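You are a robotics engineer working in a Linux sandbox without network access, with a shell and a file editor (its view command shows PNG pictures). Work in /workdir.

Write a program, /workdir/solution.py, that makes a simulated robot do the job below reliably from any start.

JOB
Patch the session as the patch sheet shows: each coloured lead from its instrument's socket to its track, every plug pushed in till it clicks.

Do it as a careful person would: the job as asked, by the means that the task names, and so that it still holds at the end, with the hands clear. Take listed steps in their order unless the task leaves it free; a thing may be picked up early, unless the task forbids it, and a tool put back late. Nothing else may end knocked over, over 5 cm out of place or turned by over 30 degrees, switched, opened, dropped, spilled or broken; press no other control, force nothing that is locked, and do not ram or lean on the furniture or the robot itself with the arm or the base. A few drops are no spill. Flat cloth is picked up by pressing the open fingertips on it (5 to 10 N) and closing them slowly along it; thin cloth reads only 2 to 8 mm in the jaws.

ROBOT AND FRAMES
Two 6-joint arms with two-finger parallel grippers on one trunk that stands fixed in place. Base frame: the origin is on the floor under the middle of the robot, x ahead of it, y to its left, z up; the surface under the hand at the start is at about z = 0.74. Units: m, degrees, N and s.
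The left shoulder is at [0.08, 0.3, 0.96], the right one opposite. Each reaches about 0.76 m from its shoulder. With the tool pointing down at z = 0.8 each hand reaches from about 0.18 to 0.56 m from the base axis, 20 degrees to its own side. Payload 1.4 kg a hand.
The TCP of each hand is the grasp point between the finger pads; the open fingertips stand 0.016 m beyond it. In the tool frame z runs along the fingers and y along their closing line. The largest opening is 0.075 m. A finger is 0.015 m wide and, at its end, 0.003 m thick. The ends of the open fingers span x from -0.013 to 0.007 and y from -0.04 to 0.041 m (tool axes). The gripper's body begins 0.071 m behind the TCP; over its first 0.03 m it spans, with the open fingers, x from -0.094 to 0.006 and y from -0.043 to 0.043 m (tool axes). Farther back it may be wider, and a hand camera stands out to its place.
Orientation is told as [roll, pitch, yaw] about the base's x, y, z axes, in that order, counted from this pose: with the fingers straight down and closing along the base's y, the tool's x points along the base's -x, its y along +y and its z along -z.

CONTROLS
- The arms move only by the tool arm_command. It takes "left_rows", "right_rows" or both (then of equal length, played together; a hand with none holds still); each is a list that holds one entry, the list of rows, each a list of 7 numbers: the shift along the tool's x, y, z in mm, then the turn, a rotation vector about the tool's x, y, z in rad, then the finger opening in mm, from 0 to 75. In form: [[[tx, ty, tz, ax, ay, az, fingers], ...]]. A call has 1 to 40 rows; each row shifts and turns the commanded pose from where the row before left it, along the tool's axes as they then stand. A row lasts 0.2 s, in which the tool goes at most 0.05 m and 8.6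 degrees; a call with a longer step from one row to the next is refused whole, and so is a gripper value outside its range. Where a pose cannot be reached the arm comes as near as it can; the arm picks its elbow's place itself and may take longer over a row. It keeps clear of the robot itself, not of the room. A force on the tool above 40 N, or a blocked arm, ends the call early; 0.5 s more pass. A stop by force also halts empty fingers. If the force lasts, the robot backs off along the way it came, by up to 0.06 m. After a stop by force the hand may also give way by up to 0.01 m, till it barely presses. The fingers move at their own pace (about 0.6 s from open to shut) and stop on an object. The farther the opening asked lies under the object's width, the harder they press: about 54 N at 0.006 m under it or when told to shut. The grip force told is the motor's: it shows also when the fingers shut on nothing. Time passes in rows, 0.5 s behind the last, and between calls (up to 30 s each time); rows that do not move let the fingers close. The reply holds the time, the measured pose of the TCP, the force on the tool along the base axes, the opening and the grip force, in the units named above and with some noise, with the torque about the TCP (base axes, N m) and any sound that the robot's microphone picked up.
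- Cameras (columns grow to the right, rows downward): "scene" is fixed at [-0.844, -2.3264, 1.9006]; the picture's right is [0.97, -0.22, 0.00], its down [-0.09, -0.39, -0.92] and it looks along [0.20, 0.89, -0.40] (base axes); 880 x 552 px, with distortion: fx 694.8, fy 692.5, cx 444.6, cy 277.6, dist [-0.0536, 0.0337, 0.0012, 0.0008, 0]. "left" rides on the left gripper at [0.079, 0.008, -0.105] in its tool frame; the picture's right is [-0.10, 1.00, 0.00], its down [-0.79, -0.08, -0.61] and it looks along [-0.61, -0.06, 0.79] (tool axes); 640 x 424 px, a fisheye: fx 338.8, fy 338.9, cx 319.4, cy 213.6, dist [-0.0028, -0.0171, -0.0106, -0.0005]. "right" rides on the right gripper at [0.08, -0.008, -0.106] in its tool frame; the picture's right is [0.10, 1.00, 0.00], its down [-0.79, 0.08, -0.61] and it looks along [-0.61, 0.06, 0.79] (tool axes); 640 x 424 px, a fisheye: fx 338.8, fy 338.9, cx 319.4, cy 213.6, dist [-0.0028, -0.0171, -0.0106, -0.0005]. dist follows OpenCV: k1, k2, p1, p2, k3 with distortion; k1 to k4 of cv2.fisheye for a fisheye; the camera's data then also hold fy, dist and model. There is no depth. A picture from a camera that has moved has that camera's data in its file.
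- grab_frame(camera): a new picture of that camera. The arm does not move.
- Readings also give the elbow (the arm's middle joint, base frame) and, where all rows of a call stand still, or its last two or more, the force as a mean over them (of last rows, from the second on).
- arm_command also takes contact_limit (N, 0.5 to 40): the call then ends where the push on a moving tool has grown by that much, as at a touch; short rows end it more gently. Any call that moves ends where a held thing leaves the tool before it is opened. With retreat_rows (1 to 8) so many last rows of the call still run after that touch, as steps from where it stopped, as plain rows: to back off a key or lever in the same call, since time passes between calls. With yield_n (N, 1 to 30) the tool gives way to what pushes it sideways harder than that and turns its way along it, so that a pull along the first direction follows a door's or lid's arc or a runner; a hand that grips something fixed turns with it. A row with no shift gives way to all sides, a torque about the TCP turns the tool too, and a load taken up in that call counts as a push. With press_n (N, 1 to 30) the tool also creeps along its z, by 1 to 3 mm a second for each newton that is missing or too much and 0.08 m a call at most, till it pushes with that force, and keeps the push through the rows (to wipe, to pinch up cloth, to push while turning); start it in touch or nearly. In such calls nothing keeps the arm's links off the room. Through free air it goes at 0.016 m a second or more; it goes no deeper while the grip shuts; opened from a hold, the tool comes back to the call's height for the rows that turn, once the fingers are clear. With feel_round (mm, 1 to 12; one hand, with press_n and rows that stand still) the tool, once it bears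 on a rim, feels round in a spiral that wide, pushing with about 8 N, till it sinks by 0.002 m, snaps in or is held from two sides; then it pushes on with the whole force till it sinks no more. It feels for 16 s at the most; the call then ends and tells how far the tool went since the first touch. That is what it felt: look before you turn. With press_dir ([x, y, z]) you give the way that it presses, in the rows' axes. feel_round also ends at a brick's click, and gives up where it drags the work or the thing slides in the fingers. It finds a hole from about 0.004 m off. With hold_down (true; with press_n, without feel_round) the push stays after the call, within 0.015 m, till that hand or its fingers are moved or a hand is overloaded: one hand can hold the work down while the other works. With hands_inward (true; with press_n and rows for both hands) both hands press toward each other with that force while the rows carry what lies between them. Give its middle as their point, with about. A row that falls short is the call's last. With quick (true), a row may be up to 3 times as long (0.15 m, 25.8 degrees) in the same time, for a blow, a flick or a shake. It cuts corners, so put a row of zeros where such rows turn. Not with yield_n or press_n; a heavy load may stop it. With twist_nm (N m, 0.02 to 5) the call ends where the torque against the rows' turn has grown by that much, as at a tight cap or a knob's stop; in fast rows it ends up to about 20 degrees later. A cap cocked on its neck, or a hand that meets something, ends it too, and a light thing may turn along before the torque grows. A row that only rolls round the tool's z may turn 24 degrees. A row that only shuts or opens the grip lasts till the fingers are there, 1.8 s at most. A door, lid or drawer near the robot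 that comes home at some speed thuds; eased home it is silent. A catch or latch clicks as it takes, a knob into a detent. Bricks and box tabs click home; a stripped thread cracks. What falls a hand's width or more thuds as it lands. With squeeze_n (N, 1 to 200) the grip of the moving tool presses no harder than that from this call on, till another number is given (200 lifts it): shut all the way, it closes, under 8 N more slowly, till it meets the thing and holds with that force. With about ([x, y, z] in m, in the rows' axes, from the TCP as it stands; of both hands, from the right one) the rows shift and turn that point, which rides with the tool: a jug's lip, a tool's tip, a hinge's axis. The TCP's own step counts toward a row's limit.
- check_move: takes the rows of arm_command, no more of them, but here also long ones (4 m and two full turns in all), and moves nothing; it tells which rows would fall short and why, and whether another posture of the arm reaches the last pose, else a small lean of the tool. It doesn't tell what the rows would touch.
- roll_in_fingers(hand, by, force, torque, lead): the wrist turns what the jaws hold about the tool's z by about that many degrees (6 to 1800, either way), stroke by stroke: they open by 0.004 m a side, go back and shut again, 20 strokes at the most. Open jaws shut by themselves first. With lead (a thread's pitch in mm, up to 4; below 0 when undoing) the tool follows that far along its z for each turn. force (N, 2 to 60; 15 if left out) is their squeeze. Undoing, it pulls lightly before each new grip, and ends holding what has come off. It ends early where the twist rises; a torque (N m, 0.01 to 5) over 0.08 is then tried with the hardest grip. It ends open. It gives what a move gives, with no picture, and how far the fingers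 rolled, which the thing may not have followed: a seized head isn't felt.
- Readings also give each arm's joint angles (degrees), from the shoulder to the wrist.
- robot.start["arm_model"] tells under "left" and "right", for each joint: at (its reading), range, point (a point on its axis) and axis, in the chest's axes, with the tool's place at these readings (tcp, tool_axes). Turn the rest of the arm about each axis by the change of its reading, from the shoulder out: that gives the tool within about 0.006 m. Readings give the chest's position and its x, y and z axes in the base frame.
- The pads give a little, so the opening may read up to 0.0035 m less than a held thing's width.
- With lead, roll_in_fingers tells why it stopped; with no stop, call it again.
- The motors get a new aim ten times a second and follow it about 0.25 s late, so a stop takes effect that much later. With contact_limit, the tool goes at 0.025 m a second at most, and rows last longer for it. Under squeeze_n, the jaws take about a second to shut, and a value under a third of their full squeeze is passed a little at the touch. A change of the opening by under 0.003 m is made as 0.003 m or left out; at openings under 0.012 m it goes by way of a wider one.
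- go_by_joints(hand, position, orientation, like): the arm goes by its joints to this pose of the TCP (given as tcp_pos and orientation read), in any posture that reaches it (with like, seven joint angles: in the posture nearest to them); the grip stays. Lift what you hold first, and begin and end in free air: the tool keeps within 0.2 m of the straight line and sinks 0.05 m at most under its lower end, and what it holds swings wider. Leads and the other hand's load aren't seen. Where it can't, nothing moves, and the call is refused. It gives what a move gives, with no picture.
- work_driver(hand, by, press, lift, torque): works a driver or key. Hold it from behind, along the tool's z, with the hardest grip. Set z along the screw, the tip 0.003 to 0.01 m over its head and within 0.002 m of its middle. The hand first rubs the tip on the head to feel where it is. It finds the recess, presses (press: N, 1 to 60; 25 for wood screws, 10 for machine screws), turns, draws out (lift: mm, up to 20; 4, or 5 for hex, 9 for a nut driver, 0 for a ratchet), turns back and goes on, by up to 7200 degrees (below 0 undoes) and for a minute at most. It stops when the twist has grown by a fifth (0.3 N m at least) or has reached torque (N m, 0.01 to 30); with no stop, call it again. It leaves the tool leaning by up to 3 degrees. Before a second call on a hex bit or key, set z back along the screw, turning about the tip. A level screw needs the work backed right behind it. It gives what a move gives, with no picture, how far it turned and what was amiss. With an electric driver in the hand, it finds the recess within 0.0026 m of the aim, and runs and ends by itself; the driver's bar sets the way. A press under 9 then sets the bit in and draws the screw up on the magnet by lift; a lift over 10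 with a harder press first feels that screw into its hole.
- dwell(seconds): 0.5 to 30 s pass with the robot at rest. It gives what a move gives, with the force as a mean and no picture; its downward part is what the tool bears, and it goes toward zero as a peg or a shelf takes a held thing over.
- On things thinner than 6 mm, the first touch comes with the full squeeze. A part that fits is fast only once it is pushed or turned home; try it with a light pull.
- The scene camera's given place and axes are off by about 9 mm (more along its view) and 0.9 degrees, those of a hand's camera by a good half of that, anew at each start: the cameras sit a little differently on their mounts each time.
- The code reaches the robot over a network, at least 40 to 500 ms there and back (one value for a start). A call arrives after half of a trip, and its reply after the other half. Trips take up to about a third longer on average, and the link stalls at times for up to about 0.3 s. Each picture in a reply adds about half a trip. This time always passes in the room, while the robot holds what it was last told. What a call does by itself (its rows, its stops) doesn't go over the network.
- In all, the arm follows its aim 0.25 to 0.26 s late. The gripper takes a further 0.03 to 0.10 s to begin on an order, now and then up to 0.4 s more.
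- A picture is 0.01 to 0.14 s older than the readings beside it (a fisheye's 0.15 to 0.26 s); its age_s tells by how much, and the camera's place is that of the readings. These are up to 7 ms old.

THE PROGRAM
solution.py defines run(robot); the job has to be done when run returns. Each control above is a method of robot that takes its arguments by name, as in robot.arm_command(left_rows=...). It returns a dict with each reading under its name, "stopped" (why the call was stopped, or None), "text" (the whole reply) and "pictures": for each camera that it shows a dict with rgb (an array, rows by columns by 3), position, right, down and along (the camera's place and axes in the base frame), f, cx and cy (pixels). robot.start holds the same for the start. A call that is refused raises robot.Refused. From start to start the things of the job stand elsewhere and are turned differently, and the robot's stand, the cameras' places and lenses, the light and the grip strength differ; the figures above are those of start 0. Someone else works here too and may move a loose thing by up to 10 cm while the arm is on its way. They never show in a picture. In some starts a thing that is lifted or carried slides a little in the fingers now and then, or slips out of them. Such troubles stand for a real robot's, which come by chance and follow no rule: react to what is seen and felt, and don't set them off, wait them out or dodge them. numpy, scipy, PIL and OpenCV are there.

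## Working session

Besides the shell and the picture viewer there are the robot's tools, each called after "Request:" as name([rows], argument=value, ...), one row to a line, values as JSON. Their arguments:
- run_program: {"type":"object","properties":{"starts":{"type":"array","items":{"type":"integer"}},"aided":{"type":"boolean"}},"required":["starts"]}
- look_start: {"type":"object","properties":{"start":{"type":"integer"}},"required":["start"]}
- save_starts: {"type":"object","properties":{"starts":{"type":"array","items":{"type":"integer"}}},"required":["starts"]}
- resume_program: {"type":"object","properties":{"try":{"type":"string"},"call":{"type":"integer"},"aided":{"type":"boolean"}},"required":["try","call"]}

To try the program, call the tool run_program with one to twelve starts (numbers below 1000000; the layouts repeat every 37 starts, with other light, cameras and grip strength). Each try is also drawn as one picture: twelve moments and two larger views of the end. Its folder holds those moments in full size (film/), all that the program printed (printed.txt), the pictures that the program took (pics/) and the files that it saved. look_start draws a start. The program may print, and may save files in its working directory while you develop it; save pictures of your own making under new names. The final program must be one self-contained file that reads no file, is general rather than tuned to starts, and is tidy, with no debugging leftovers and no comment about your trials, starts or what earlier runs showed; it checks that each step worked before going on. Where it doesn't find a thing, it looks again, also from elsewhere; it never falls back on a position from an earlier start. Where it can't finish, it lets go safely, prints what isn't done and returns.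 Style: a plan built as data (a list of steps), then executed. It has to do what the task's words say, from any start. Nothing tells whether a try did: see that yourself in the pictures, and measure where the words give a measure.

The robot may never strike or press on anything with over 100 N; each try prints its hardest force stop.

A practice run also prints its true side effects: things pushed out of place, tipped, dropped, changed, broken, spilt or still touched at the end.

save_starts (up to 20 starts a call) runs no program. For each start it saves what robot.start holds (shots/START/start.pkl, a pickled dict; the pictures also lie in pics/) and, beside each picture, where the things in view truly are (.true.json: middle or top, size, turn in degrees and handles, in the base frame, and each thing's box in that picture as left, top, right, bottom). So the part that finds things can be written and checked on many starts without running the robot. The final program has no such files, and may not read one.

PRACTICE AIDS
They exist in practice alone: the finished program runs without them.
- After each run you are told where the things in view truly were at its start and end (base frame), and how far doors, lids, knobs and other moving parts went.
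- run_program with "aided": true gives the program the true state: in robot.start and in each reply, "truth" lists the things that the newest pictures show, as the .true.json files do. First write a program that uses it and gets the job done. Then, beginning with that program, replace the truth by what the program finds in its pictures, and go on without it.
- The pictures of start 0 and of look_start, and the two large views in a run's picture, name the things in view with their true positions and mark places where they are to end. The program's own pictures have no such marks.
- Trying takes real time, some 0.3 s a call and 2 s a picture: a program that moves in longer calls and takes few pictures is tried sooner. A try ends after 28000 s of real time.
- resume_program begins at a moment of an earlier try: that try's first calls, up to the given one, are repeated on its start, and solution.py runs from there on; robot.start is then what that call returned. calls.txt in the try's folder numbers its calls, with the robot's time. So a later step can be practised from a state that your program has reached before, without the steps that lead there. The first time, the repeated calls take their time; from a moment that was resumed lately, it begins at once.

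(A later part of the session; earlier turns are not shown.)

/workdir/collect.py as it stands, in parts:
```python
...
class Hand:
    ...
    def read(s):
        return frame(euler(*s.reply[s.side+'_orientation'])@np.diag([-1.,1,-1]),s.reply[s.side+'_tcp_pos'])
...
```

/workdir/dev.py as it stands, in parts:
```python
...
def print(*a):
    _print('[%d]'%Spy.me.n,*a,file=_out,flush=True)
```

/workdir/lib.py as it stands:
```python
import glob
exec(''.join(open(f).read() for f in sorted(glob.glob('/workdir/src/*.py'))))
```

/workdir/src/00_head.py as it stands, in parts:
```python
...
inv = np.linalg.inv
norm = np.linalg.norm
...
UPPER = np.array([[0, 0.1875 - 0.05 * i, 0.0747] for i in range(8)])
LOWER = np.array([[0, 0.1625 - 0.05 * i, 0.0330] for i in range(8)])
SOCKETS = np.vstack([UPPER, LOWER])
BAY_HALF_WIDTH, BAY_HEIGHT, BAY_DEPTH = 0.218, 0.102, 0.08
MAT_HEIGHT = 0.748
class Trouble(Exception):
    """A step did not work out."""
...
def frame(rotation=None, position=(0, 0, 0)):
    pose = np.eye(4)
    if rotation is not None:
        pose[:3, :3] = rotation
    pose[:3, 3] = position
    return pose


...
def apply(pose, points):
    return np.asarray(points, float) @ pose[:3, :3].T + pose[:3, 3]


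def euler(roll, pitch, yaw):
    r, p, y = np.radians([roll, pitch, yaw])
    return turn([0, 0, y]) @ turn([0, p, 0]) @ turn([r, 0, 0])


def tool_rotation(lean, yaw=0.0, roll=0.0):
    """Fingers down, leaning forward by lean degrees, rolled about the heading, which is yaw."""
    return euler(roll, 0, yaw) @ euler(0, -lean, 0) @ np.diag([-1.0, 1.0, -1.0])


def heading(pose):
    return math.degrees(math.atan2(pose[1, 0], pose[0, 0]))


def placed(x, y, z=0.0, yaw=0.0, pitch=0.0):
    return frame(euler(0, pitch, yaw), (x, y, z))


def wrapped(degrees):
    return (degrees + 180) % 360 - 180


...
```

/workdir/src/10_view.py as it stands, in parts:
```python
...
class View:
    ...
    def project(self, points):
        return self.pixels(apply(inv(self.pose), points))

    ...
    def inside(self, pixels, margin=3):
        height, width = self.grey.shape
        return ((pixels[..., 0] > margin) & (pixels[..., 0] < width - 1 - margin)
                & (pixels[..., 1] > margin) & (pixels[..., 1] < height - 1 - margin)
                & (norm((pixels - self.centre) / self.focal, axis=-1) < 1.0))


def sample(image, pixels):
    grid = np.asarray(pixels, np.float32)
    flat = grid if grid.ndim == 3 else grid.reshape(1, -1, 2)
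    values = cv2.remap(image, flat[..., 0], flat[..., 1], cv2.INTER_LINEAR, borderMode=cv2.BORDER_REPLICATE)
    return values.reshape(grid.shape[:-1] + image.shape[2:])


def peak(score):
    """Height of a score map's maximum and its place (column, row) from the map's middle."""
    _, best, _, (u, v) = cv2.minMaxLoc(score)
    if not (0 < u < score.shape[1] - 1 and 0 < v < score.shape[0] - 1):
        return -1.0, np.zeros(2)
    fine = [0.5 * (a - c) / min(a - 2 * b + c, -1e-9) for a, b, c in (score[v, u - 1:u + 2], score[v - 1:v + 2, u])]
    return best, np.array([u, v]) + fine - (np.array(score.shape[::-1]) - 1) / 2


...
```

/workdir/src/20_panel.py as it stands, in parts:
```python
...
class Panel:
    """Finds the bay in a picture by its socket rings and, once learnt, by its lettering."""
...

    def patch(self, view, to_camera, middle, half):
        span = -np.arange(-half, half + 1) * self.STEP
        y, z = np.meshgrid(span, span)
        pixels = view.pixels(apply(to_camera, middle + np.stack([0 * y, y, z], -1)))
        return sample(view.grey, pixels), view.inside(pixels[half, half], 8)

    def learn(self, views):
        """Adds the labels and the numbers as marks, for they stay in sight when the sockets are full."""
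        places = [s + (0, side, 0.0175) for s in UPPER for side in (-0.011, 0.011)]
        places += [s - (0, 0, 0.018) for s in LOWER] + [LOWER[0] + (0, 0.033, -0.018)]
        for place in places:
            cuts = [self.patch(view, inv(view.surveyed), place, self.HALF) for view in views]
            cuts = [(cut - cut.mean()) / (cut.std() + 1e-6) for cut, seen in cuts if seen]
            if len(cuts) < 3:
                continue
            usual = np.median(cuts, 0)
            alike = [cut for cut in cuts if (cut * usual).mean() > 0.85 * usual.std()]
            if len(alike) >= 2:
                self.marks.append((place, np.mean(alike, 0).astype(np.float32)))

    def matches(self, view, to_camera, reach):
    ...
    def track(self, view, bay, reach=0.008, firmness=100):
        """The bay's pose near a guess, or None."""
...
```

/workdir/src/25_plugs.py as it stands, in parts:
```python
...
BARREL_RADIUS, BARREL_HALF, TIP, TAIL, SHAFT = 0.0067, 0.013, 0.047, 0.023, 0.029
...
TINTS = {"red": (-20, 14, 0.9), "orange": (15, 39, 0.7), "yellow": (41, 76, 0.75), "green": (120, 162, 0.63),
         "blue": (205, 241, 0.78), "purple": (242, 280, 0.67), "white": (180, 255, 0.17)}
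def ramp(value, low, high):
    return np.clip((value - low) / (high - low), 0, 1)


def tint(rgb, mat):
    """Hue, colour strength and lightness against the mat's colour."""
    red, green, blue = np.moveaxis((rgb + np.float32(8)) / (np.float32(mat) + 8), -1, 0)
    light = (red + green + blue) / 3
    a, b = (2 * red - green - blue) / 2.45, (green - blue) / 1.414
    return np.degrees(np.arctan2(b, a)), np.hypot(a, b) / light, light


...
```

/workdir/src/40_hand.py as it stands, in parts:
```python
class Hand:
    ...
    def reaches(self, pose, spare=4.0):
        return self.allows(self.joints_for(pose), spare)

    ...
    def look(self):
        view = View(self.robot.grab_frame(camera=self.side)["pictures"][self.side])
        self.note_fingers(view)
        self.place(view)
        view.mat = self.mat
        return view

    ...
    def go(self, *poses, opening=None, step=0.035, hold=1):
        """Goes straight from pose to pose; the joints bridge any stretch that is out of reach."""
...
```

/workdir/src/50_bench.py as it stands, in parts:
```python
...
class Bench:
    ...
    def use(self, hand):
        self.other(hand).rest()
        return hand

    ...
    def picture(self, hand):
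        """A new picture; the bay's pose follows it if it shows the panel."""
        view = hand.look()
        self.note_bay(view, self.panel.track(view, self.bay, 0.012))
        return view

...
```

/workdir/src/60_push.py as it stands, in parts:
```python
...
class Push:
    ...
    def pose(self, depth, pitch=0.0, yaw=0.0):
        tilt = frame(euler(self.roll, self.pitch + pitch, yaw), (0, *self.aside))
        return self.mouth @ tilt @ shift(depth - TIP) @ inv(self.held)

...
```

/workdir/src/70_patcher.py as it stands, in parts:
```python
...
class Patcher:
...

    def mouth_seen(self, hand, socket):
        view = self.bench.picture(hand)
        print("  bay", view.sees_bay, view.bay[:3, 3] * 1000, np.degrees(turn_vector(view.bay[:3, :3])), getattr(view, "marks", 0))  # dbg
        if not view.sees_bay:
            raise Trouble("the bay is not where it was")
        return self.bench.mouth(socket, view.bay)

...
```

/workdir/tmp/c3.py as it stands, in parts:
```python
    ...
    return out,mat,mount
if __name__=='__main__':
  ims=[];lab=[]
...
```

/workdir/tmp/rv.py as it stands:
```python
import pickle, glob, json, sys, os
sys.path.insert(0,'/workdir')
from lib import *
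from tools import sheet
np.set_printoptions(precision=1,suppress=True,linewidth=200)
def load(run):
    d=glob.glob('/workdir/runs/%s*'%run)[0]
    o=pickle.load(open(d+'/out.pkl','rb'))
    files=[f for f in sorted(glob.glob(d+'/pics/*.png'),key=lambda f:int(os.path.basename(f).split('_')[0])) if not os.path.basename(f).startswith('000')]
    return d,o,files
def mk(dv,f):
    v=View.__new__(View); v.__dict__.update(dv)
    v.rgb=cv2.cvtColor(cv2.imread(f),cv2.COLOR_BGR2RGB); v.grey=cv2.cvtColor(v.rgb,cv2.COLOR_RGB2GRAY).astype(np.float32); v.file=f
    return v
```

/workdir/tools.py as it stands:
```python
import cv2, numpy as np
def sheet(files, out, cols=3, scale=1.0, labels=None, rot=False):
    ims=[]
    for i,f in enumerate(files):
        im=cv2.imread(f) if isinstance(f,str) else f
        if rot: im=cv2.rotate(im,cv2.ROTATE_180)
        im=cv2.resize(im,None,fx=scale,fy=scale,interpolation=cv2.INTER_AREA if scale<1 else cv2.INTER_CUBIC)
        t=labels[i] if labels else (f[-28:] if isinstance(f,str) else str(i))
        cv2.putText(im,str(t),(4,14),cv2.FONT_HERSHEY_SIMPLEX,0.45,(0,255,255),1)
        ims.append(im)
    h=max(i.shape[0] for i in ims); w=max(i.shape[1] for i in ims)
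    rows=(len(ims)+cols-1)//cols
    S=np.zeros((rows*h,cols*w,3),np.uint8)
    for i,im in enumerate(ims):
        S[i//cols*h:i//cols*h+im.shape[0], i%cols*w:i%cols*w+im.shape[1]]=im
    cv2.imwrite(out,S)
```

```bash
cd /workdir && cat > tmp/d1.py <<'EOF'
exec(open('tmp/rv.py').read())
d,o,files=load(sys.argv[1])
ns=[int(a) for a in sys.argv[2:]]
ims=[];lab=[]
for dv,f in zip(o['views'],files):
    if dv['n'] in ns:
        v=mk(dv,f); P=v.tool@v.held
        c=v.project(apply(P,[[0.005,0,0]]))[0]; S=4; H=55
        x0,y0=int(c[0])-H,int(c[1])-H
        im=cv2.resize(np.uint8(255*(v.rgb[y0:y0+2*H,x0:x0+2*H,::-1]/255.)**0.6),None,fx=S,fy=S,interpolation=cv2.INTER_CUBIC)
        for x,r in ((-0.013,0.0067),(0.013,0.0067),(0.047,0.003),(-0.023,0.0026)):
            a=np.linspace(0,2*np.pi,24)
            for p in v.project(apply(P,np.c_[0*a+x,r*np.cos(a),r*np.sin(a)])):
                cv2.circle(im,(int((p[0]-x0+.5)*S),int((p[1]-y0+.5)*S)),1,(255,255,255),-1)
        ims.append(im);lab.append(str(dv['n']))
sheet(ims,'tmp/o.png',cols=3,labels=lab,rot=True)
EOF
python3 tmp/d1.py 020 69 219 286 578 837 726
```

```text
(no output)
```

View /workdir/tmp/o.png

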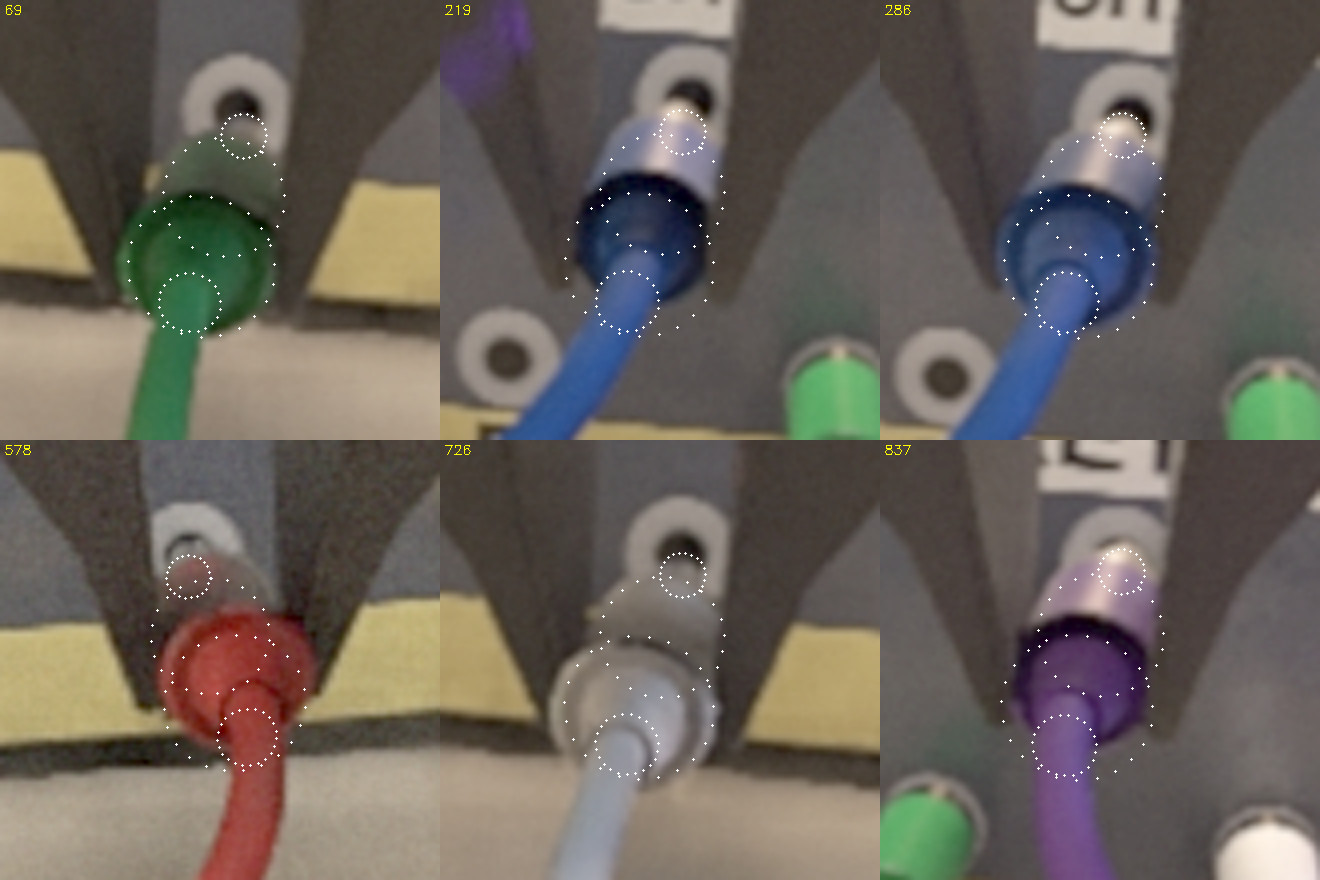

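```bash
cd /workdir && cat > tmp/d2.py <<'EOF'
exec(open('tmp/rv.py').read())
def held_offset(view, plug):
    lab = cv2.cvtColor(cv2.GaussianBlur(view.rgb.astype(np.float32) / 255, (0, 0), 0.7), cv2.COLOR_RGB2Lab)
    angles = np.radians(np.arange(0, 360, 7.5))
    rim = np.c_[0 * angles, np.cos(angles), np.sin(angles)]
    def score(tries):
        middles = tries[:, None] - (BARREL_HALF, 0, 0)
        inner, outer = (sample(lab, view.project(apply(plug, middles + rim * (BARREL_RADIUS + d)))) for d in (-0.0004, 0.0004))
        return np.sqrt(norm(inner - outer, axis=2)).mean(1)
    best=np.zeros(3)
    sight=apply(inv(plug),view.pose[:3,3])+(BARREL_HALF,0,0); sight=-sight/sight[0]*-1
    for spans in ((0.016,0.001,0.008,9,5,41),(0.004,0.0005,0.0005,17,7,7)):
        a,u,v=(x.ravel() for x in np.meshgrid(*[np.linspace(-s,s,n) for s,n in zip(spans[:3],spans[3:])]))
        tries=best+a[:,None]*sight+np.c_[0*a,u,v]
        s=score(tries); best=tries[s.argmax()]
    px=view.project(apply(plug,[best-(BARREL_HALF,0,0),(-BARREL_HALF,0,0)]))
    return best,s.max(),px[0]-px[1]
if __name__=='__main__':
    d,o,files=load(sys.argv[1])
    log=open(d+'/log.txt').read().splitlines()
    for dv,f in zip(o['views'],files):
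        if dv['held'] is not None and 'mouth_seen' in dv['tag']:
            v=mk(dv,f); b,s,px=held_offset(v,v.tool@v.held)
            nxt=[l for l in log if int(l[1:l.index(']')])>dv['n'] and ('SNAP' in l or 'plug' in l)][0]
            print(dv['n'],dv['side'],b*1000,round(s,2),px,nxt[:45])
EOF
python3 tmp/d2.py 020
```

```text
69 right [-7.5 -0.1  2.6] 3.21 [1.4 0.8] [98] green plug into track 6: the plug did no
74 right [-8.  -0.1  2.8] 3.06 [1.4 0.8] [98] green plug into track 6: the plug did no
109 right [ 7.   0.2 -5. ] 2.37 [  0.1 -11.5] [126]    F23 p 0.1 [29.9 -2.3  0. ] [-0.3 -0.
114 right [-8.   0.1  1.1] 2.38 [1.9 1.4] [126]    F23 p 0.1 [29.9 -2.3  0. ] [-0.3 -0.
143 right [-6.5 -0.2  2.2] 3.32 [0.9 0.6] [163]    F14 p-0.0 [29.  -3.7 -0.7] [-0.3  0.
148 right [-6.5 -0.2  2.2] 3.41 [0.9 0.6] [163]    F14 p-0.0 [29.  -3.7 -0.7] [-0.3  0.
183 left [-2.   0.2  0.8] 3.5 [0.  0.6] [201]    F16 p-0.6 [30.4  7.2 -0.1] [-20.2  -
188 left [-1.5  0.1  0.7] 3.21 [0.  0.6] [201]    F16 p-0.6 [30.4  7.2 -0.1] [-20.2  -
219 right [6.  0.3 0.7] 3.1 [-0.9  6.6] [270] blue plug into instrument socket 6: the
224 right [6.  0.3 0.7] 3.16 [-0.9  6.6] [270] blue plug into instrument socket 6: the
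286 right [-6.5 -0.2  2.8] 3.26 [0.8 2.4] [306]    F20 p-0.1 [27.7 -3.8 -1.2] [ 0.2  0.
291 right [-6.5 -0.2  2.8] 3.25 [0.8 2.4] [306]    F20 p-0.1 [27.7 -3.8 -1.2] [ 0.2  0.
322 right [-4.5 -0.   2.4] 3.43 [0.8 2.8] [342]    F18 p-0.4 [28.3 -5.  -0.1] [ 0.4 -0.
327 right [-5.5 -0.1  2.5] 3.52 [0.8 2.3] [342]    F18 p-0.4 [28.3 -5.  -0.1] [ 0.4 -0.
358 right [-9.  -0.4  2.9] 3.99 [1.  0.1] [375]    F12 p-0.1 [28.7 -3.3 -1.4] [ 0.2  0.
363 right [-9.  -0.4  2.9] 3.98 [1.  0.1] [375]    F12 p-0.1 [28.7 -3.3 -1.4] [ 0.2  0.
393 left [-3.   0.3  1.6] 3.0 [0.1 1.9] [400] red plug into track 2: the right arm st
416 left [-7.5  0.5  2.4] 3.6 [-0.4  0.7] [423] red plug into track 2: the right arm st
440 left [-5.5  0.5  2.4] 3.58 [0.1 2.1] [447] red plug into track 2: the right arm st
463 left [-6.   0.5  2.2] 3.4 [0.1 1.1] [470] red plug into track 2: the right arm st
486 left [-7.5  0.7  2.4] 3.56 [0.  0.5] [493] red plug into track 2: the right arm st
509 left [-6.   0.5  1.9] 3.47 [0.  0.4] [516] red plug into track 2: the right arm st
532 left [-7.   0.6  2.2] 3.81 [0.  0.5] [539] red plug into track 2: the right arm st
555 left [-6.   0.5  2.4] 3.52 [0.1 1.7] [562] red plug into track 2: the right arm st
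578 left [-10.    0.7   5.4] 3.76 [-0.2  6.2] [601]    F18 p-0.4 [34.2  6.4 -3. ] [-1.1 -0.
583 left [-10.    0.7   5.4] 3.77 [-0.2  6.2] [601]    F18 p-0.4 [34.2  6.4 -3. ] [-1.1 -0.
617 left [-4.5  0.4  0.9] 3.93 [-0.1 -1.1] [638]    F18 p 0.1 [29.5  5.8  0.1] [-0.7  0.
622 left [-4.5  0.4  0.9] 3.83 [-0.1 -1.1] [638]    F18 p 0.1 [29.5  5.8  0.1] [-0.7  0.
658 right [-4.  -0.1  1.3] 3.42 [0.5 0. ] [677]    F16 p 0.1 [28.3 -6.3 -0.1] [12.5  0.
663 right [-4.  -0.1  1.3] 3.52 [0.5 0. ] [677]    F16 p 0.1 [28.3 -6.3 -0.1] [12.5  0.
695 left [-9.5  0.7  2.6] 4.04 [-0.5 -0.4] [709]    F10 p 0.2 [30.8  3.7  0.8] [-0.7 -0.
700 left [-9.5  0.7  2.6] 4.06 [-0.5 -0.4] [709]    F10 p 0.2 [30.8  3.7  0.8] [-0.7 -0.
726 right [-11.5  -0.4   3.1] 3.28 [ 1.7 -1.5] [744]    F14 p 0.0 [30.3  0.2  0. ] [-0.1  0.
731 right [-11.5  -0.4   3.1] 3.09 [ 1.7 -1.5] [744]    F14 p 0.0 [30.3  0.2  0. ] [-0.1  0.
760 right [-9.  -0.4  2.2] 3.66 [ 1.1 -1.7] [774]    F 7 p 0.1 [28.8  0.  -0.4] [0.2 0.1 
765 right [-8.5 -0.3  2.1] 3.64 [ 1.1 -1.7] [774]    F 7 p 0.1 [28.8  0.  -0.4] [0.2 0.1 
790 right [-5.  -0.   1.3] 3.27 [ 1.  -0.6] [809]    F16 p-0.4 [27.3  0.3  0.5] [11.8 -0.
795 right [-4.  0.  1.] 3.12 [ 1.  -0.6] [809]    F16 p-0.4 [27.3  0.3  0.5] [11.8 -0.
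837 right [6.  0.3 0.6] 3.15 [-0.9  6.6] [857]    F12 p 0.0 [20.8  0.9  0.8] [-0.9  0.
842 right [5.  0.2 1. ] 2.91 [-0.9  6.6] [857]    F12 p 0.0 [20.8  0.9  0.8] [-0.9  0.
```

```bash
cd /workdir && grep -l check_move exp/* *.py old/src_v1/* 2>/dev/null | head; grep -rh -i "would\|all rows\|can be" runs/0{0,1}*/printed.txt runs/01*/log.txt 2>/dev/null | cut -c1-260 | sed 's/[0-9.]\+/N/g' | sort | uniq -c | sort -rn | head -12
```

```text
exp/e2.py
dev.py
solution.py
      6 short ht hand out of reach, approached as far as the arm can: row N (row N: the arm would meet the other arm; short by N m and N degrees)
      2 short t hand out of reach, approached as far as the arm can: row N (row N: the arm would meet the other arm; short by N m and N degrees)
      1 short ght hand out of reach, approached as far as the arm can: row N (row N: the arm would meet the other arm; short by N m and N degrees)
      1    NEW right hand would fall short: row N (row N: the arm would meet the robot's body; short by N m and N degrees; no clear posture reaches the last pose from here; it does with the tool turned by [N, N, N] degrees about the base axes)
      1    NEW right hand would fall short: row N (row N: the arm can't take that pose from this posture; short by N m and N degrees; no clear posture reaches the last pose from here; it does with the tool turned by [N, N, N] degrees about the base axes)
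```

```bash
cd /workdir && cat > tmp/d3.py <<'EOF'
exec(open('tmp/rv.py').read())
d,o,files=load(sys.argv[1])
ns=[int(a) for a in sys.argv[2:]]
ims=[];lab=[]
for dv,f in zip(o['views'],files):
    if dv['n'] in ns:
        im=cv2.imread(f); ims.append(np.uint8(255*(im/255.)**0.8));lab.append('%d %s'%(dv['n'],dv['tag']))
sheet(ims,'tmp/o.png',cols=2 if len(ims)<5 else 3,labels=lab,rot=True,scale=1 if len(ims)<5 else 0.75)
EOF
python3 tmp/d3.py 020 43 45 47 658
```

```text
(no output)
```

View /workdir/tmp/o.png

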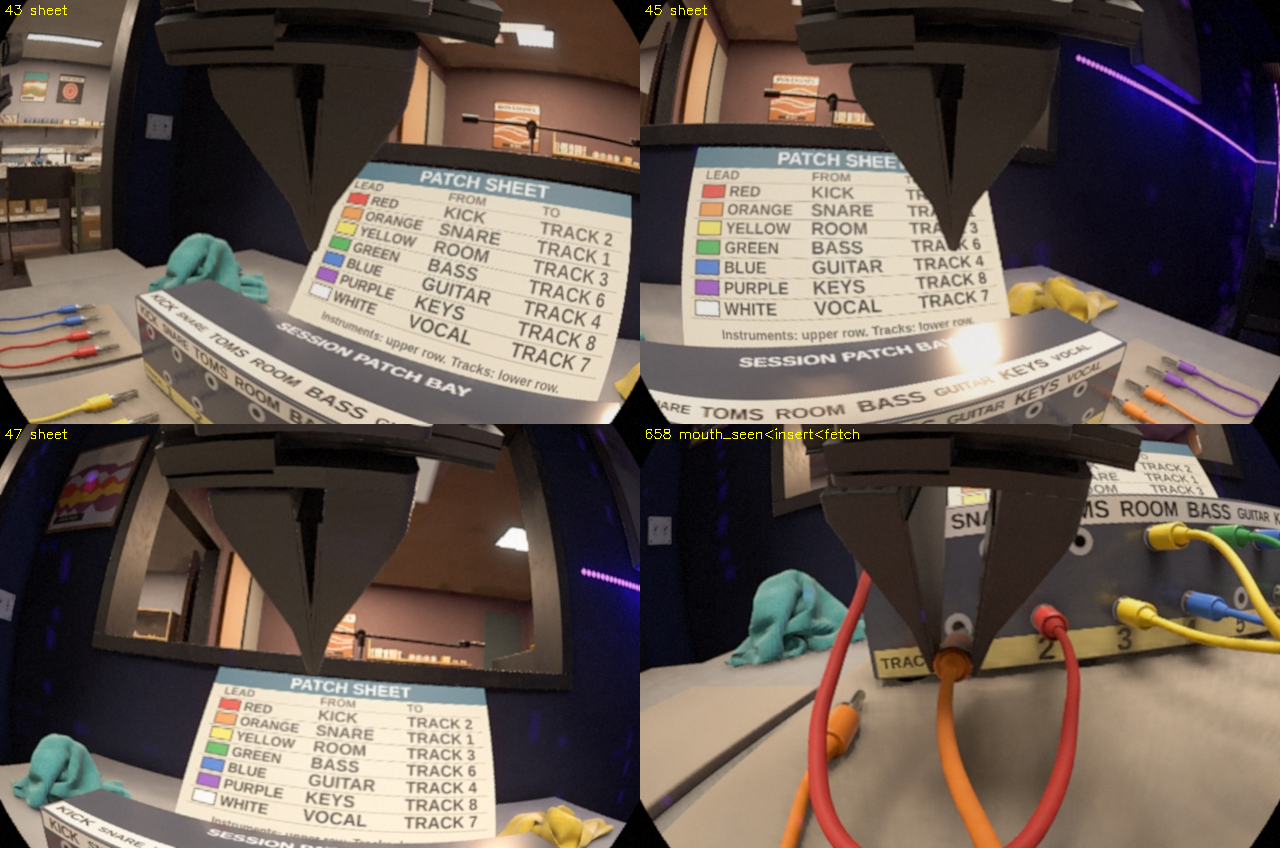

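```bash
cd /workdir && python3 - <<'EOF'
import re
p='src/20_panel.py'; s=open(p).read()
s=s.replace('''    def patch(self, view, to_camera, middle, half):
        span = -np.arange(-half, half + 1) * self.STEP
        y, z = np.meshgrid(span, span)
        pixels = view.pixels(apply(to_camera, middle + np.stack([0 * y, y, z], -1)))
        return sample(view.grey, pixels), view.inside(pixels[half, half], 8)

    def learn(self, views):
        """Adds the labels and the numbers as marks, for they stay in sight when the sockets are full."""
        places = [s + (0, side, 0.0175) for s in UPPER for side in (-0.011, 0.011)]
        places += [s - (0, 0, 0.018) for s in LOWER] + [LOWER[0] + (0, 0.033, -0.018)]
        for place in places:
            cuts = [self.patch(view, inv(view.surveyed), place, self.HALF) for view in views]
            cuts = [(cut - cut.mean()) / (cut.std() + 1e-6) for cut, seen in cuts if seen]
            if len(cuts) < 3:
                continue
            usual = np.median(cuts, 0)
            alike = [cut for cut in cuts if (cut * usual).mean() > 0.85 * usual.std()]
            if len(alike) >= 2:
                self.marks.append((place, np.mean(alike, 0).astype(np.float32)))
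''','''    def patch(self, view, to_camera, middle, wide, high=None):
        """The panel round a place as seen from the front, and whether the place is in the picture."""
        y, z = np.meshgrid(*[-np.arange(-half, half + 1) * self.STEP for half in (wide, high or wide)])
        pixels = view.pixels(apply(to_camera, middle + np.stack([0 * y, y, z], -1)))
        return sample(view.grey, pixels), view.inside(pixels[high or wide, wide], 8)

    def usual_look(self, views, place, wide, high=None):
        """What most of the surveyed pictures show at a place, or None."""
        cuts = [self.patch(view, inv(view.surveyed), place, wide, high) for view in views]
        cuts = [standard(cut) for cut, seen in cuts if seen]
        usual = np.median(cuts, 0) if len(cuts) >= 3 else None
        alike = [cut for cut in cuts if usual is not None and (cut * usual).mean() > 0.85 * usual.std()]
        return np.mean(alike, 0).astype(np.float32) if len(alike) >= 2 else None

    def learn(self, views):
        """Adds the labels and the numbers as marks, for they stay in sight when the sockets are full."""
        places = [s + (0, side, LABEL_OFFSET) for s in UPPER for side in (-0.011, 0.011)]
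        places += [s - (0, 0, LABEL_OFFSET) for s in LOWER] + [LOWER[0] + (0, 0.033, -LABEL_OFFSET)]
        looks = [(place, self.usual_look(views, place, self.HALF)) for place in places]
        self.marks += [(place, look) for place, look in looks if look is not None]
''')
open(p,'w').write(s)
p='src/10_view.py'; s=open(p).read()
s=s.replace('''def peak(score):''','''def standard(image):
    return (image - image.mean()) / (image.std() + 1e-6)


def peak(score):''')
open(p,'w').write(s)
p='src/00_head.py'; s=open(p).read()
s=s.replace('''BAY_HALF_WIDTH, BAY''','''LABEL_OFFSET = 0.0178
BAY_HALF_WIDTH, BAY''')
open(p,'w').write(s)
EOF
cat > tmp/d4.py <<'EOF'
exec(open('tmp/rv.py').read())
d,o,files=load('020')
vs=[mk(dv,f) for dv,f in zip(o['views'],files) if 'surveyed' in dv]
P=Panel(); ims=[]
for k,s in enumerate(SOCKETS):
    l=P.usual_look(vs,s+(0,0,LABEL_OFFSET if k<8 else -LABEL_OFFSET),56,24)
    ims.append(cv2.cvtColor(np.uint8(np.clip(128+60*l,0,255)),cv2.COLOR_GRAY2BGR) if l is not None else np.zeros((49,113,3),np.uint8))
sheet(ims,'tmp/o.png',cols=4,scale=2.5)
EOF
python3 tmp/d4.py
```

```text
(no output)
```

View /workdir/tmp/o.png

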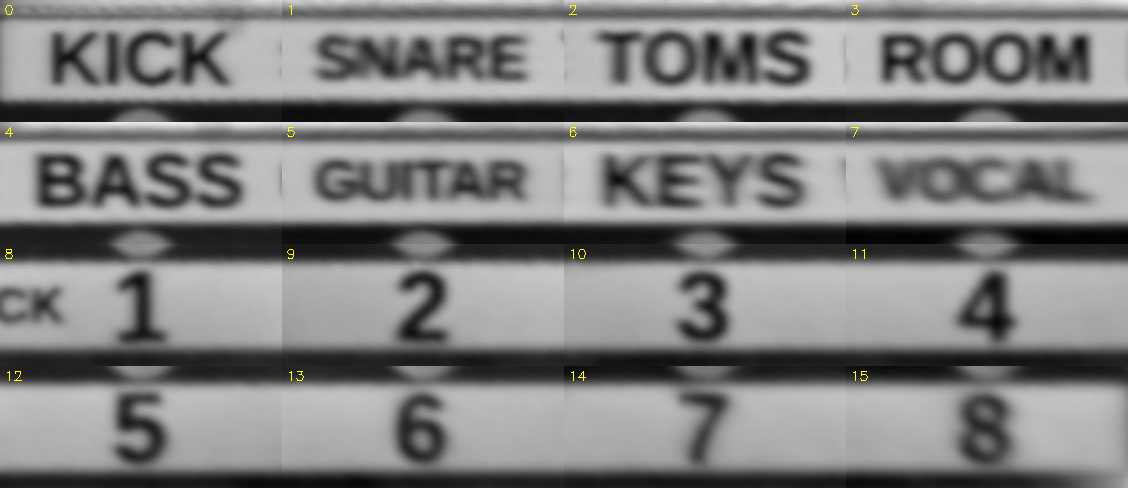

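```bash
cd /workdir && cat > src/55_sheet.py <<'EOF'


# ---------------------------------------------------------------- reading the patch sheet

def runs(mask, gap):
    """The (start, end) of each stretch of true values, with gaps up to the given length bridged."""
    places = np.nonzero(mask)[0]
    parts = np.split(places, np.nonzero(np.diff(places) > gap)[0] + 1)
    return [(part[0], part[-1] + 1) for part in parts if len(part)]


def lettering(grey, size):
    """The dark writing in a cut-out, trimmed and stretched to a (width, height), with a margin."""
    grey = cv2.resize(grey.astype(np.float32), None, fx=3, fy=3, interpolation=cv2.INTER_CUBIC)
    paper, darkest = np.percentile(grey, (75, 3))
    ink = np.clip((paper - grey) / max(paper - darkest, 1e-3), 0, 1)
    rows = max(runs(ink.max(1) > 0.55, 1), key=lambda run: run[1] - run[0], default=(0, len(ink)))
    columns = np.nonzero(ink[slice(*rows)].max(0) > 0.55)[0]
    columns = (columns[0], columns[-1] + 1) if len(columns) else (0, ink.shape[1])
    grid = [low - 0.5 + (np.arange(-3, count + 3) + 0.5) * (high - low) / count
            for (low, high), count in zip((columns, rows), size)]
    return cv2.GaussianBlur(sample(ink, np.stack(np.meshgrid(*grid), -1)), (0, 0), 1.0)


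def best_matches(cuts, labels):
    """For each cut-out, the number of the label that reads the same; None unless all are clear and differ."""
    scores = np.array([[cv2.matchTemplate(cut, label[2:-2, 2:-2], cv2.TM_CCOEFF_NORMED).max() for label in labels]
                       for cut in cuts])
    rows, numbers = linear_sum_assignment(-scores)
    print("  match", numbers, scores[rows, numbers].round(2).tolist(), np.sort(scores)[:, -2].round(2).tolist())  # dbg
    clear = scores[rows, numbers].min() > 0.7 and (scores.max(1) - scores[rows, numbers]).max() < 0.02
    return [int(number) for number in numbers] if clear else None


class Sheet:
    """The patch sheet in one picture: rows of a colour swatch, its name, an instrument and a track."""

    WORD, DIGIT = (72, 18), (16, 22)
    PITCH = 30  # pixels from row to row in a flattened strip
    TILT = 25.0

    def __init__(self, view, bay):
        self.view, self.facing = view, heading(bay)
        self.ahead = apply(bay, (0.14, 0, 0.13))

    def swatches(self):
        """The middle of the first coloured swatch, the step from row to row and the number of the last one."""
        span = np.arange(0.34, -0.34, -0.001)
        y, z = np.meshgrid(span, span[140:-180])
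        plane = apply(placed(*self.ahead, self.facing, self.TILT), np.stack([0 * y, y, z], -1))
        pixels = self.view.project(plane)
        rgb = cv2.GaussianBlur(sample(self.view.rgb, pixels), (0, 0), 1.0).astype(np.float32)
        paper = cv2.dilate(cv2.blur(rgb, (3, 3)), np.ones((27, 27), np.uint8))
        ratio = (rgb + 8) / (paper + 8)
        vivid = (np.ptp(ratio, axis=2) > 0.24) & (np.ptp(paper, axis=2) < 0.35 * paper.max(2)) & self.view.inside(pixels)
        vivid = cv2.morphologyEx(np.uint8(vivid), cv2.MORPH_OPEN, np.ones((4, 4), np.uint8))
        _, _, boxes, middles = cv2.connectedComponentsWithStats(vivid)
        width, height, area = boxes[:, 2:].T
        good = (height > 5) & (height < 26) & (width > 0.8 * height) & (width < 2.6 * height) & (area > 0.65 * width * height)
        middles, height, best = middles[good], height[good], ([], [])
        for first, second in itertools.permutations(range(len(middles)), 2):
            step = middles[second] - middles[first]
            if 1.1 * height[first] < step[1] < 2.4 * height[first] and abs(step[0]) < 0.5 * step[1]:
                rows = np.round((middles - middles[first]) @ step / (step @ step))
                near = (norm(middles - middles[first] - rows[:, None] * step, axis=1) < 0.3 * step[1]) & (abs(rows) < 8)
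                if near.sum() > len(best[0]):
                    best = rows[near] - rows[near].min(), middles[near]
        if len(set(best[0])) < 5:
            return None
        rows, places = best[0], sample(plane.astype(np.float32), best[1])
        return np.polyfit(rows, places, 2), int(rows.max())

    def strip(self, image, curve, row, yaw):
        """A row of the sheet, flattened, from its swatch to the right."""
        middle, down = np.array([row * row, row, 1]) @ curve, np.array([2 * row, 1, 0]) @ curve
        right = euler(0, 0, self.facing + yaw) @ (0, -norm(down), 0)
        u, v = np.meshgrid(np.arange(-self.PITCH, 16 * self.PITCH), np.arange(self.PITCH) - (self.PITCH - 1) / 2)
        return sample(image, self.view.project(middle + (u[..., None] * right + v[..., None] * down) / self.PITCH))

    def words(self, strip):
        """The cut-outs of a row's instrument and of its track's number, and the width of that column; or None."""
        text = strip[4:-4]
        paper = cv2.dilate(np.percentile(strip, 90, axis=0)[None], np.ones((1, self.PITCH), np.uint8))[0]
        darkness = 1 - text.min(0) / np.maximum(paper, 1)
        inked = darkness > 0.5 * np.percentile(darkness[2 * self.PITCH:4 * self.PITCH], 90)
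        inked[:2 * self.PITCH] = True
        groups = runs(inked, int(0.5 * self.PITCH))
        if len(groups) < 3:
            return None
        (start, end), (first, last) = groups[1:3]
        letters = runs(inked[first:last], 1)
        gaps = [(b[0] - a[1], first + (a[1] + b[0]) // 2) for a, b in zip(letters, letters[1:])]
        if not gaps:
            return None
        number = text[:, max(gaps)[1]:last + 4]
        return lettering(text[:, start - 4:end + 4], self.WORD), lettering(number, self.DIGIT), last - first

    def colour(self, strip):
        """The name of the colour of a row's swatch."""
        middle = self.PITCH // 2
        swatch = np.median(strip[middle - 4:middle + 4, self.PITCH - 6:self.PITCH + 6], (0, 1))
        hue, strength, _ = tint(swatch, np.percentile(strip[:, 2 * self.PITCH:6 * self.PITCH], 75, axis=(0, 1)))
        if strength < 0.25:
            return "white"
        return min((c for c in TINTS if c != "white"), key=lambda c: abs(wrapped(hue - np.mean(TINTS[c][:2]))))

    def read(self, labels):
        """For each colour, its instrument's socket and its track's; None where the picture leaves doubt."""
        found = self.swatches()
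        if found is None:
            return None
        curve, last = found

        def lined_up(yaw):
            strips = [self.strip(self.view.grey, curve, row, yaw)[:, :11 * self.PITCH] for row in range(last + 1)]
            return np.mean(strips, (0, 2)).std()

        yaw = max(range(-44, 45, 4), key=lined_up)
        yaw = max(np.arange(yaw - 3, yaw + 3.1, 0.5), key=lined_up)
        rows = {row: self.words(self.strip(self.view.grey, curve, row, yaw)) for row in range(-1, last + 2)}
        usual = np.median([words[2] for words in rows.values() if words] or [0])
        rows = {row: words for row, words in rows.items() if words and abs(words[2] - usual) < 0.2 * usual}
        colours = [self.colour(self.strip(self.view.rgb, curve, row, yaw)) for row in rows]
        print("  sheet", yaw, last, list(rows), colours)  # dbg
        self.debug = curve, last, yaw  # dbg
        if sorted(colours) != sorted(TINTS):
            return None
        instruments = best_matches([words[0] for words in rows.values()], labels[:8])
        tracks = best_matches([words[1] for words in rows.values()], labels[8:])
        if instruments is None or tracks is None:
            return None
        return {colour: (instrument, 8 + track) for colour, instrument, track in zip(colours, instruments, tracks)}


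def bay_labels(panel, views):
    """The name over each upper socket and the number under each lower one."""
    cuts = [panel.usual_look(views, socket + (0, 0, LABEL_OFFSET), 48, 14) for socket in UPPER]
    cuts += [panel.usual_look(views, socket - (0, 0, LABEL_OFFSET), 14, 16) for socket in LOWER]
    if any(cut is None for cut in cuts):
        raise Trouble("the bay's labels cannot be read")
    return [lettering(cut, Sheet.WORD if k < 8 else Sheet.DIGIT) for k, cut in enumerate(cuts)]


def read_sheet(bench):
    """Looks at the sheet from several sides till two pictures read the same."""
    hand, readings = bench.use(bench.right), []
    labels = bay_labels(bench.panel, bench.right.sightings + bench.left.sightings)
    stands = ((-0.06, 0.0, 0.25, 62, 0), (-0.03, -0.02, 0.22, 45, 34), (-0.03, -0.02, 0.24, 50, -40),
              (-0.01, 0.0, 0.27, 58, 0), (-0.03, -0.06, 0.24, 50, 45), (-0.06, 0.0, 0.28, 55, 15))
    for aside, (x, y, z, lean, yaw) in itertools.product((0, 0.08, -0.08), stands):
        pose = bench.bay @ frame(tool_rotation(lean, yaw), (x, y + aside, z))
        if not hand.reaches(pose):
            continue
        hand.go(pose, opening=0)
        reading = Sheet(hand.look(), bench.bay).read(labels)
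        if reading is not None and reading in readings:
            return reading
        readings.append(reading)
    raise Trouble("the patch sheet cannot be read")
EOF
cat > tmp/d5.py <<'EOF'
exec(open('tmp/rv.py').read())
import time
ims=[]
TRUE={"red": (0, 9), "orange": (1, 8), "yellow": (3, 10), "green": (4, 13), "blue": (5, 11), "purple": (6, 15),"white": (7, 14)}
for run in sys.argv[1:]:
  d,o,files=load(run)
  vs=[mk(dv,f) for dv,f in zip(o['views'],files) if 'surveyed' in dv]
  labels=bay_labels(Panel(),vs)
  for dv,f in zip(o['views'],files):
    if 'sheet' in dv['tag']:
        v=mk(dv,f); S=Sheet(v,np.eye(4)); t=time.time(); r=S.read(labels); print(run,dv['n'],r if r is None else r==TRUE,round(time.time()-t,2))
        if hasattr(S,'debug'):
            c,l,y=S.debug; ims.append(np.vstack([S.strip(v.rgb,c,k,y) for k in range(-1,l+2)])[...,::-1].copy())
sheet(ims[:12],'tmp/o.png',cols=3,scale=0.8)
EOF
python3 tmp/d5.py 020 019
```

```text
  sheet -2.5 5 [-1, 0, 1, 2, 3, 4, 5, 6] ['white', 'red', 'orange', 'yellow', 'green', 'blue', 'purple', 'white']
020 43 None 0.32
  sheet -1.5 5 [2, 3, 4, 5, 6] ['yellow', 'green', 'blue', 'purple', 'white']
020 45 None 0.29
  sheet -2.0 5 [0, 1, 2, 3, 4, 5, 6] ['red', 'orange', 'yellow', 'green', 'blue', 'purple', 'white']Traceback (most recent call last):
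  File "/workdir/tmp/d5.py", line 11, in <module>
    v=mk(dv,f); S=Sheet(v,np.eye(4)); t=time.time(); r=S.read(labels); print(run,dv['n'],r if r is None else r==TRUE,round(time.time()-t,2))
                                                       ~~~~~~^^^^^^^^
  File "<string>", line 1153, in read
  File "<string>", line 1052, in best_matches
cv2.error: OpenCV(4.12.0) /io/opencv/modules/imgproc/src/templmatch.cpp:1168: error: (-215:Assertion failed) (depth == CV_8U || depth == CV_32F) && type == _templ.type() && _img.dims() <= 2 in function 'matchTemplate'
```

View /workdir/tmp/o.png

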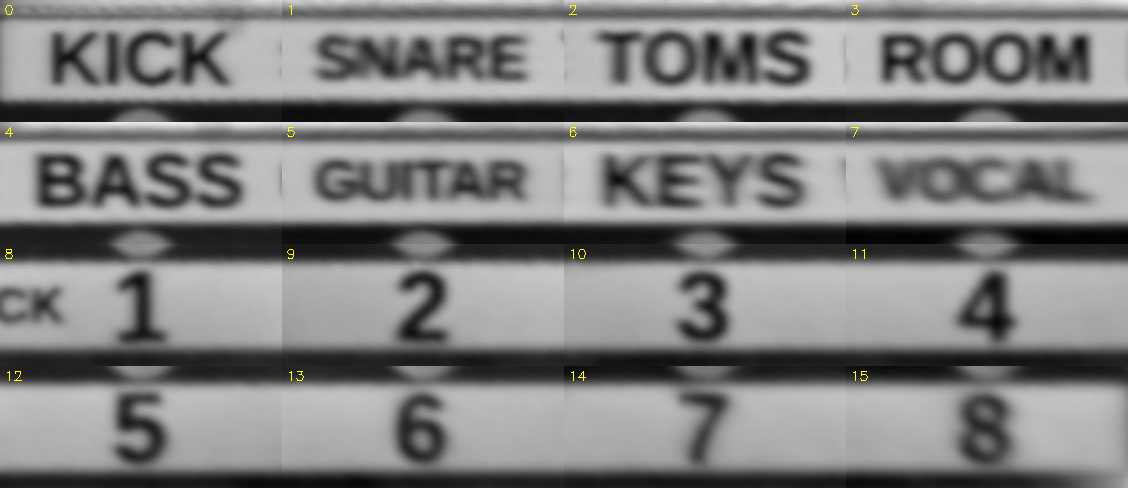

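```bash
cd /workdir && python3 - <<'EOF'
p='src/55_sheet.py'; s=open(p).read()
s=s.replace("ink = np.clip((paper - grey) / max(paper - darkest, 1e-3), 0, 1)","ink = ramp(-grey, -paper, 1e-3 - darkest).astype(np.float32)")
s=s.replace('''and the width of that column; or None."""''','''and where the track stands; or None."""''')
s=s.replace("lettering(number, self.DIGIT), last - first","lettering(number, self.DIGIT), (first, last)")
s=s.replace('''        usual = np.median([words[2] for words in rows.values() if words] or [0])
        rows = {row: words for row, words in rows.items() if words and abs(words[2] - usual) < 0.2 * usual}
''','''        usual = np.median([words[2] for words in rows.values() if words] or [(0, 0)], 0)
        rows = {row: words for row, words in rows.items() if words and np.abs(words[2] - usual).max() < self.PITCH}
''')
open(p,'w').write(s)
EOF
python3 tmp/d5.py 020 019
```

```text
  sheet -2.5 5 [-1, 0, 1, 2, 3, 4, 5, 6] ['white', 'red', 'orange', 'yellow', 'green', 'blue', 'purple', 'white']
020 43 None 0.32
  sheet -1.5 5 [2, 3, 4, 5, 6] ['yellow', 'green', 'blue', 'purple', 'white']
020 45 None 0.3
  sheet -2.0 5 [0, 1, 2, 3, 4, 5, 6] ['red', 'orange', 'yellow', 'green', 'blue', 'purple', 'white']
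  match [0 1 3 4 5 6 7] [0.8999999761581421, 0.7699999809265137, 0.8600000143051147, 0.8799999952316284, 0.6299999952316284, 0.8899999856948853, 0.8299999833106995] [0.4699999988079071, 0.3100000023841858, 0.3799999952316284, 0.38999998569488525, 0.25, 0.4300000071525574, 0.4300000071525574]
  match [1 0 2 5 3 7 6] [0.8600000143051147, 0.9200000166893005, 0.8799999952316284, 0.8999999761581421, 0.9800000190734863, 0.8999999761581421, 0.949999988079071] [0.8500000238418579, 0.7099999785423279, 0.7799999713897705, 0.8100000023841858, 0.7200000286102295, 0.7799999713897705, 0.6600000262260437]
020 47 None 0.31
  sheet -3.0 5 [0, 1, 2, 3, 4, 5, 6] ['red', 'orange', 'yellow', 'green', 'blue', 'purple', 'white']
  match [0 1 3 4 5 6 7] [0.9399999976158142, 0.7799999713897705, 0.8600000143051147, 0.8799999952316284, 0.6800000071525574, 0.8799999952316284, 0.800000011920929] [0.5099999904632568, 0.3400000035762787, 0.36000001430511475, 0.4000000059604645, 0.28999999165534973, 0.4000000059604645, 0.4099999964237213]
  match [1 0 2 5 3 7 6] [0.9399999976158142, 0.9599999785423279, 0.9100000262260437, 0.8999999761581421, 0.9700000286102295, 0.800000011920929, 0.9300000071525574] [0.7599999904632568, 0.7099999785423279, 0.75, 0.800000011920929, 0.6800000071525574, 0.7099999785423279, 0.6399999856948853]
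019 43 None 0.34
  sheet -1.5 5 [2, 3, 4, 5, 6] ['yellow', 'green', 'blue', 'purple', 'white']
019 45 None 0.3
  sheet -2.0 5 [0, 1, 2, 3, 4, 5, 6] ['red', 'orange', 'yellow', 'green', 'blue', 'purple', 'white']
  match [0 1 3 4 5 6 7] [0.9399999976158142, 0.800000011920929, 0.8700000047683716, 0.9200000166893005, 0.7400000095367432, 0.9300000071525574, 0.8100000023841858] [0.49000000953674316, 0.3700000047683716, 0.4000000059604645, 0.4300000071525574, 0.3199999928474426, 0.46000000834465027, 0.3700000047683716]
  match [1 0 2 5 3 7 6] [0.9200000166893005, 0.949999988079071, 0.9200000166893005, 0.9300000071525574, 0.9700000286102295, 0.9100000262260437, 0.9300000071525574] [0.8500000238418579, 0.7400000095367432, 0.8199999928474426, 0.8500000238418579, 0.7300000190734863, 0.800000011920929, 0.6499999761581421]
019 47 True 0.33
```

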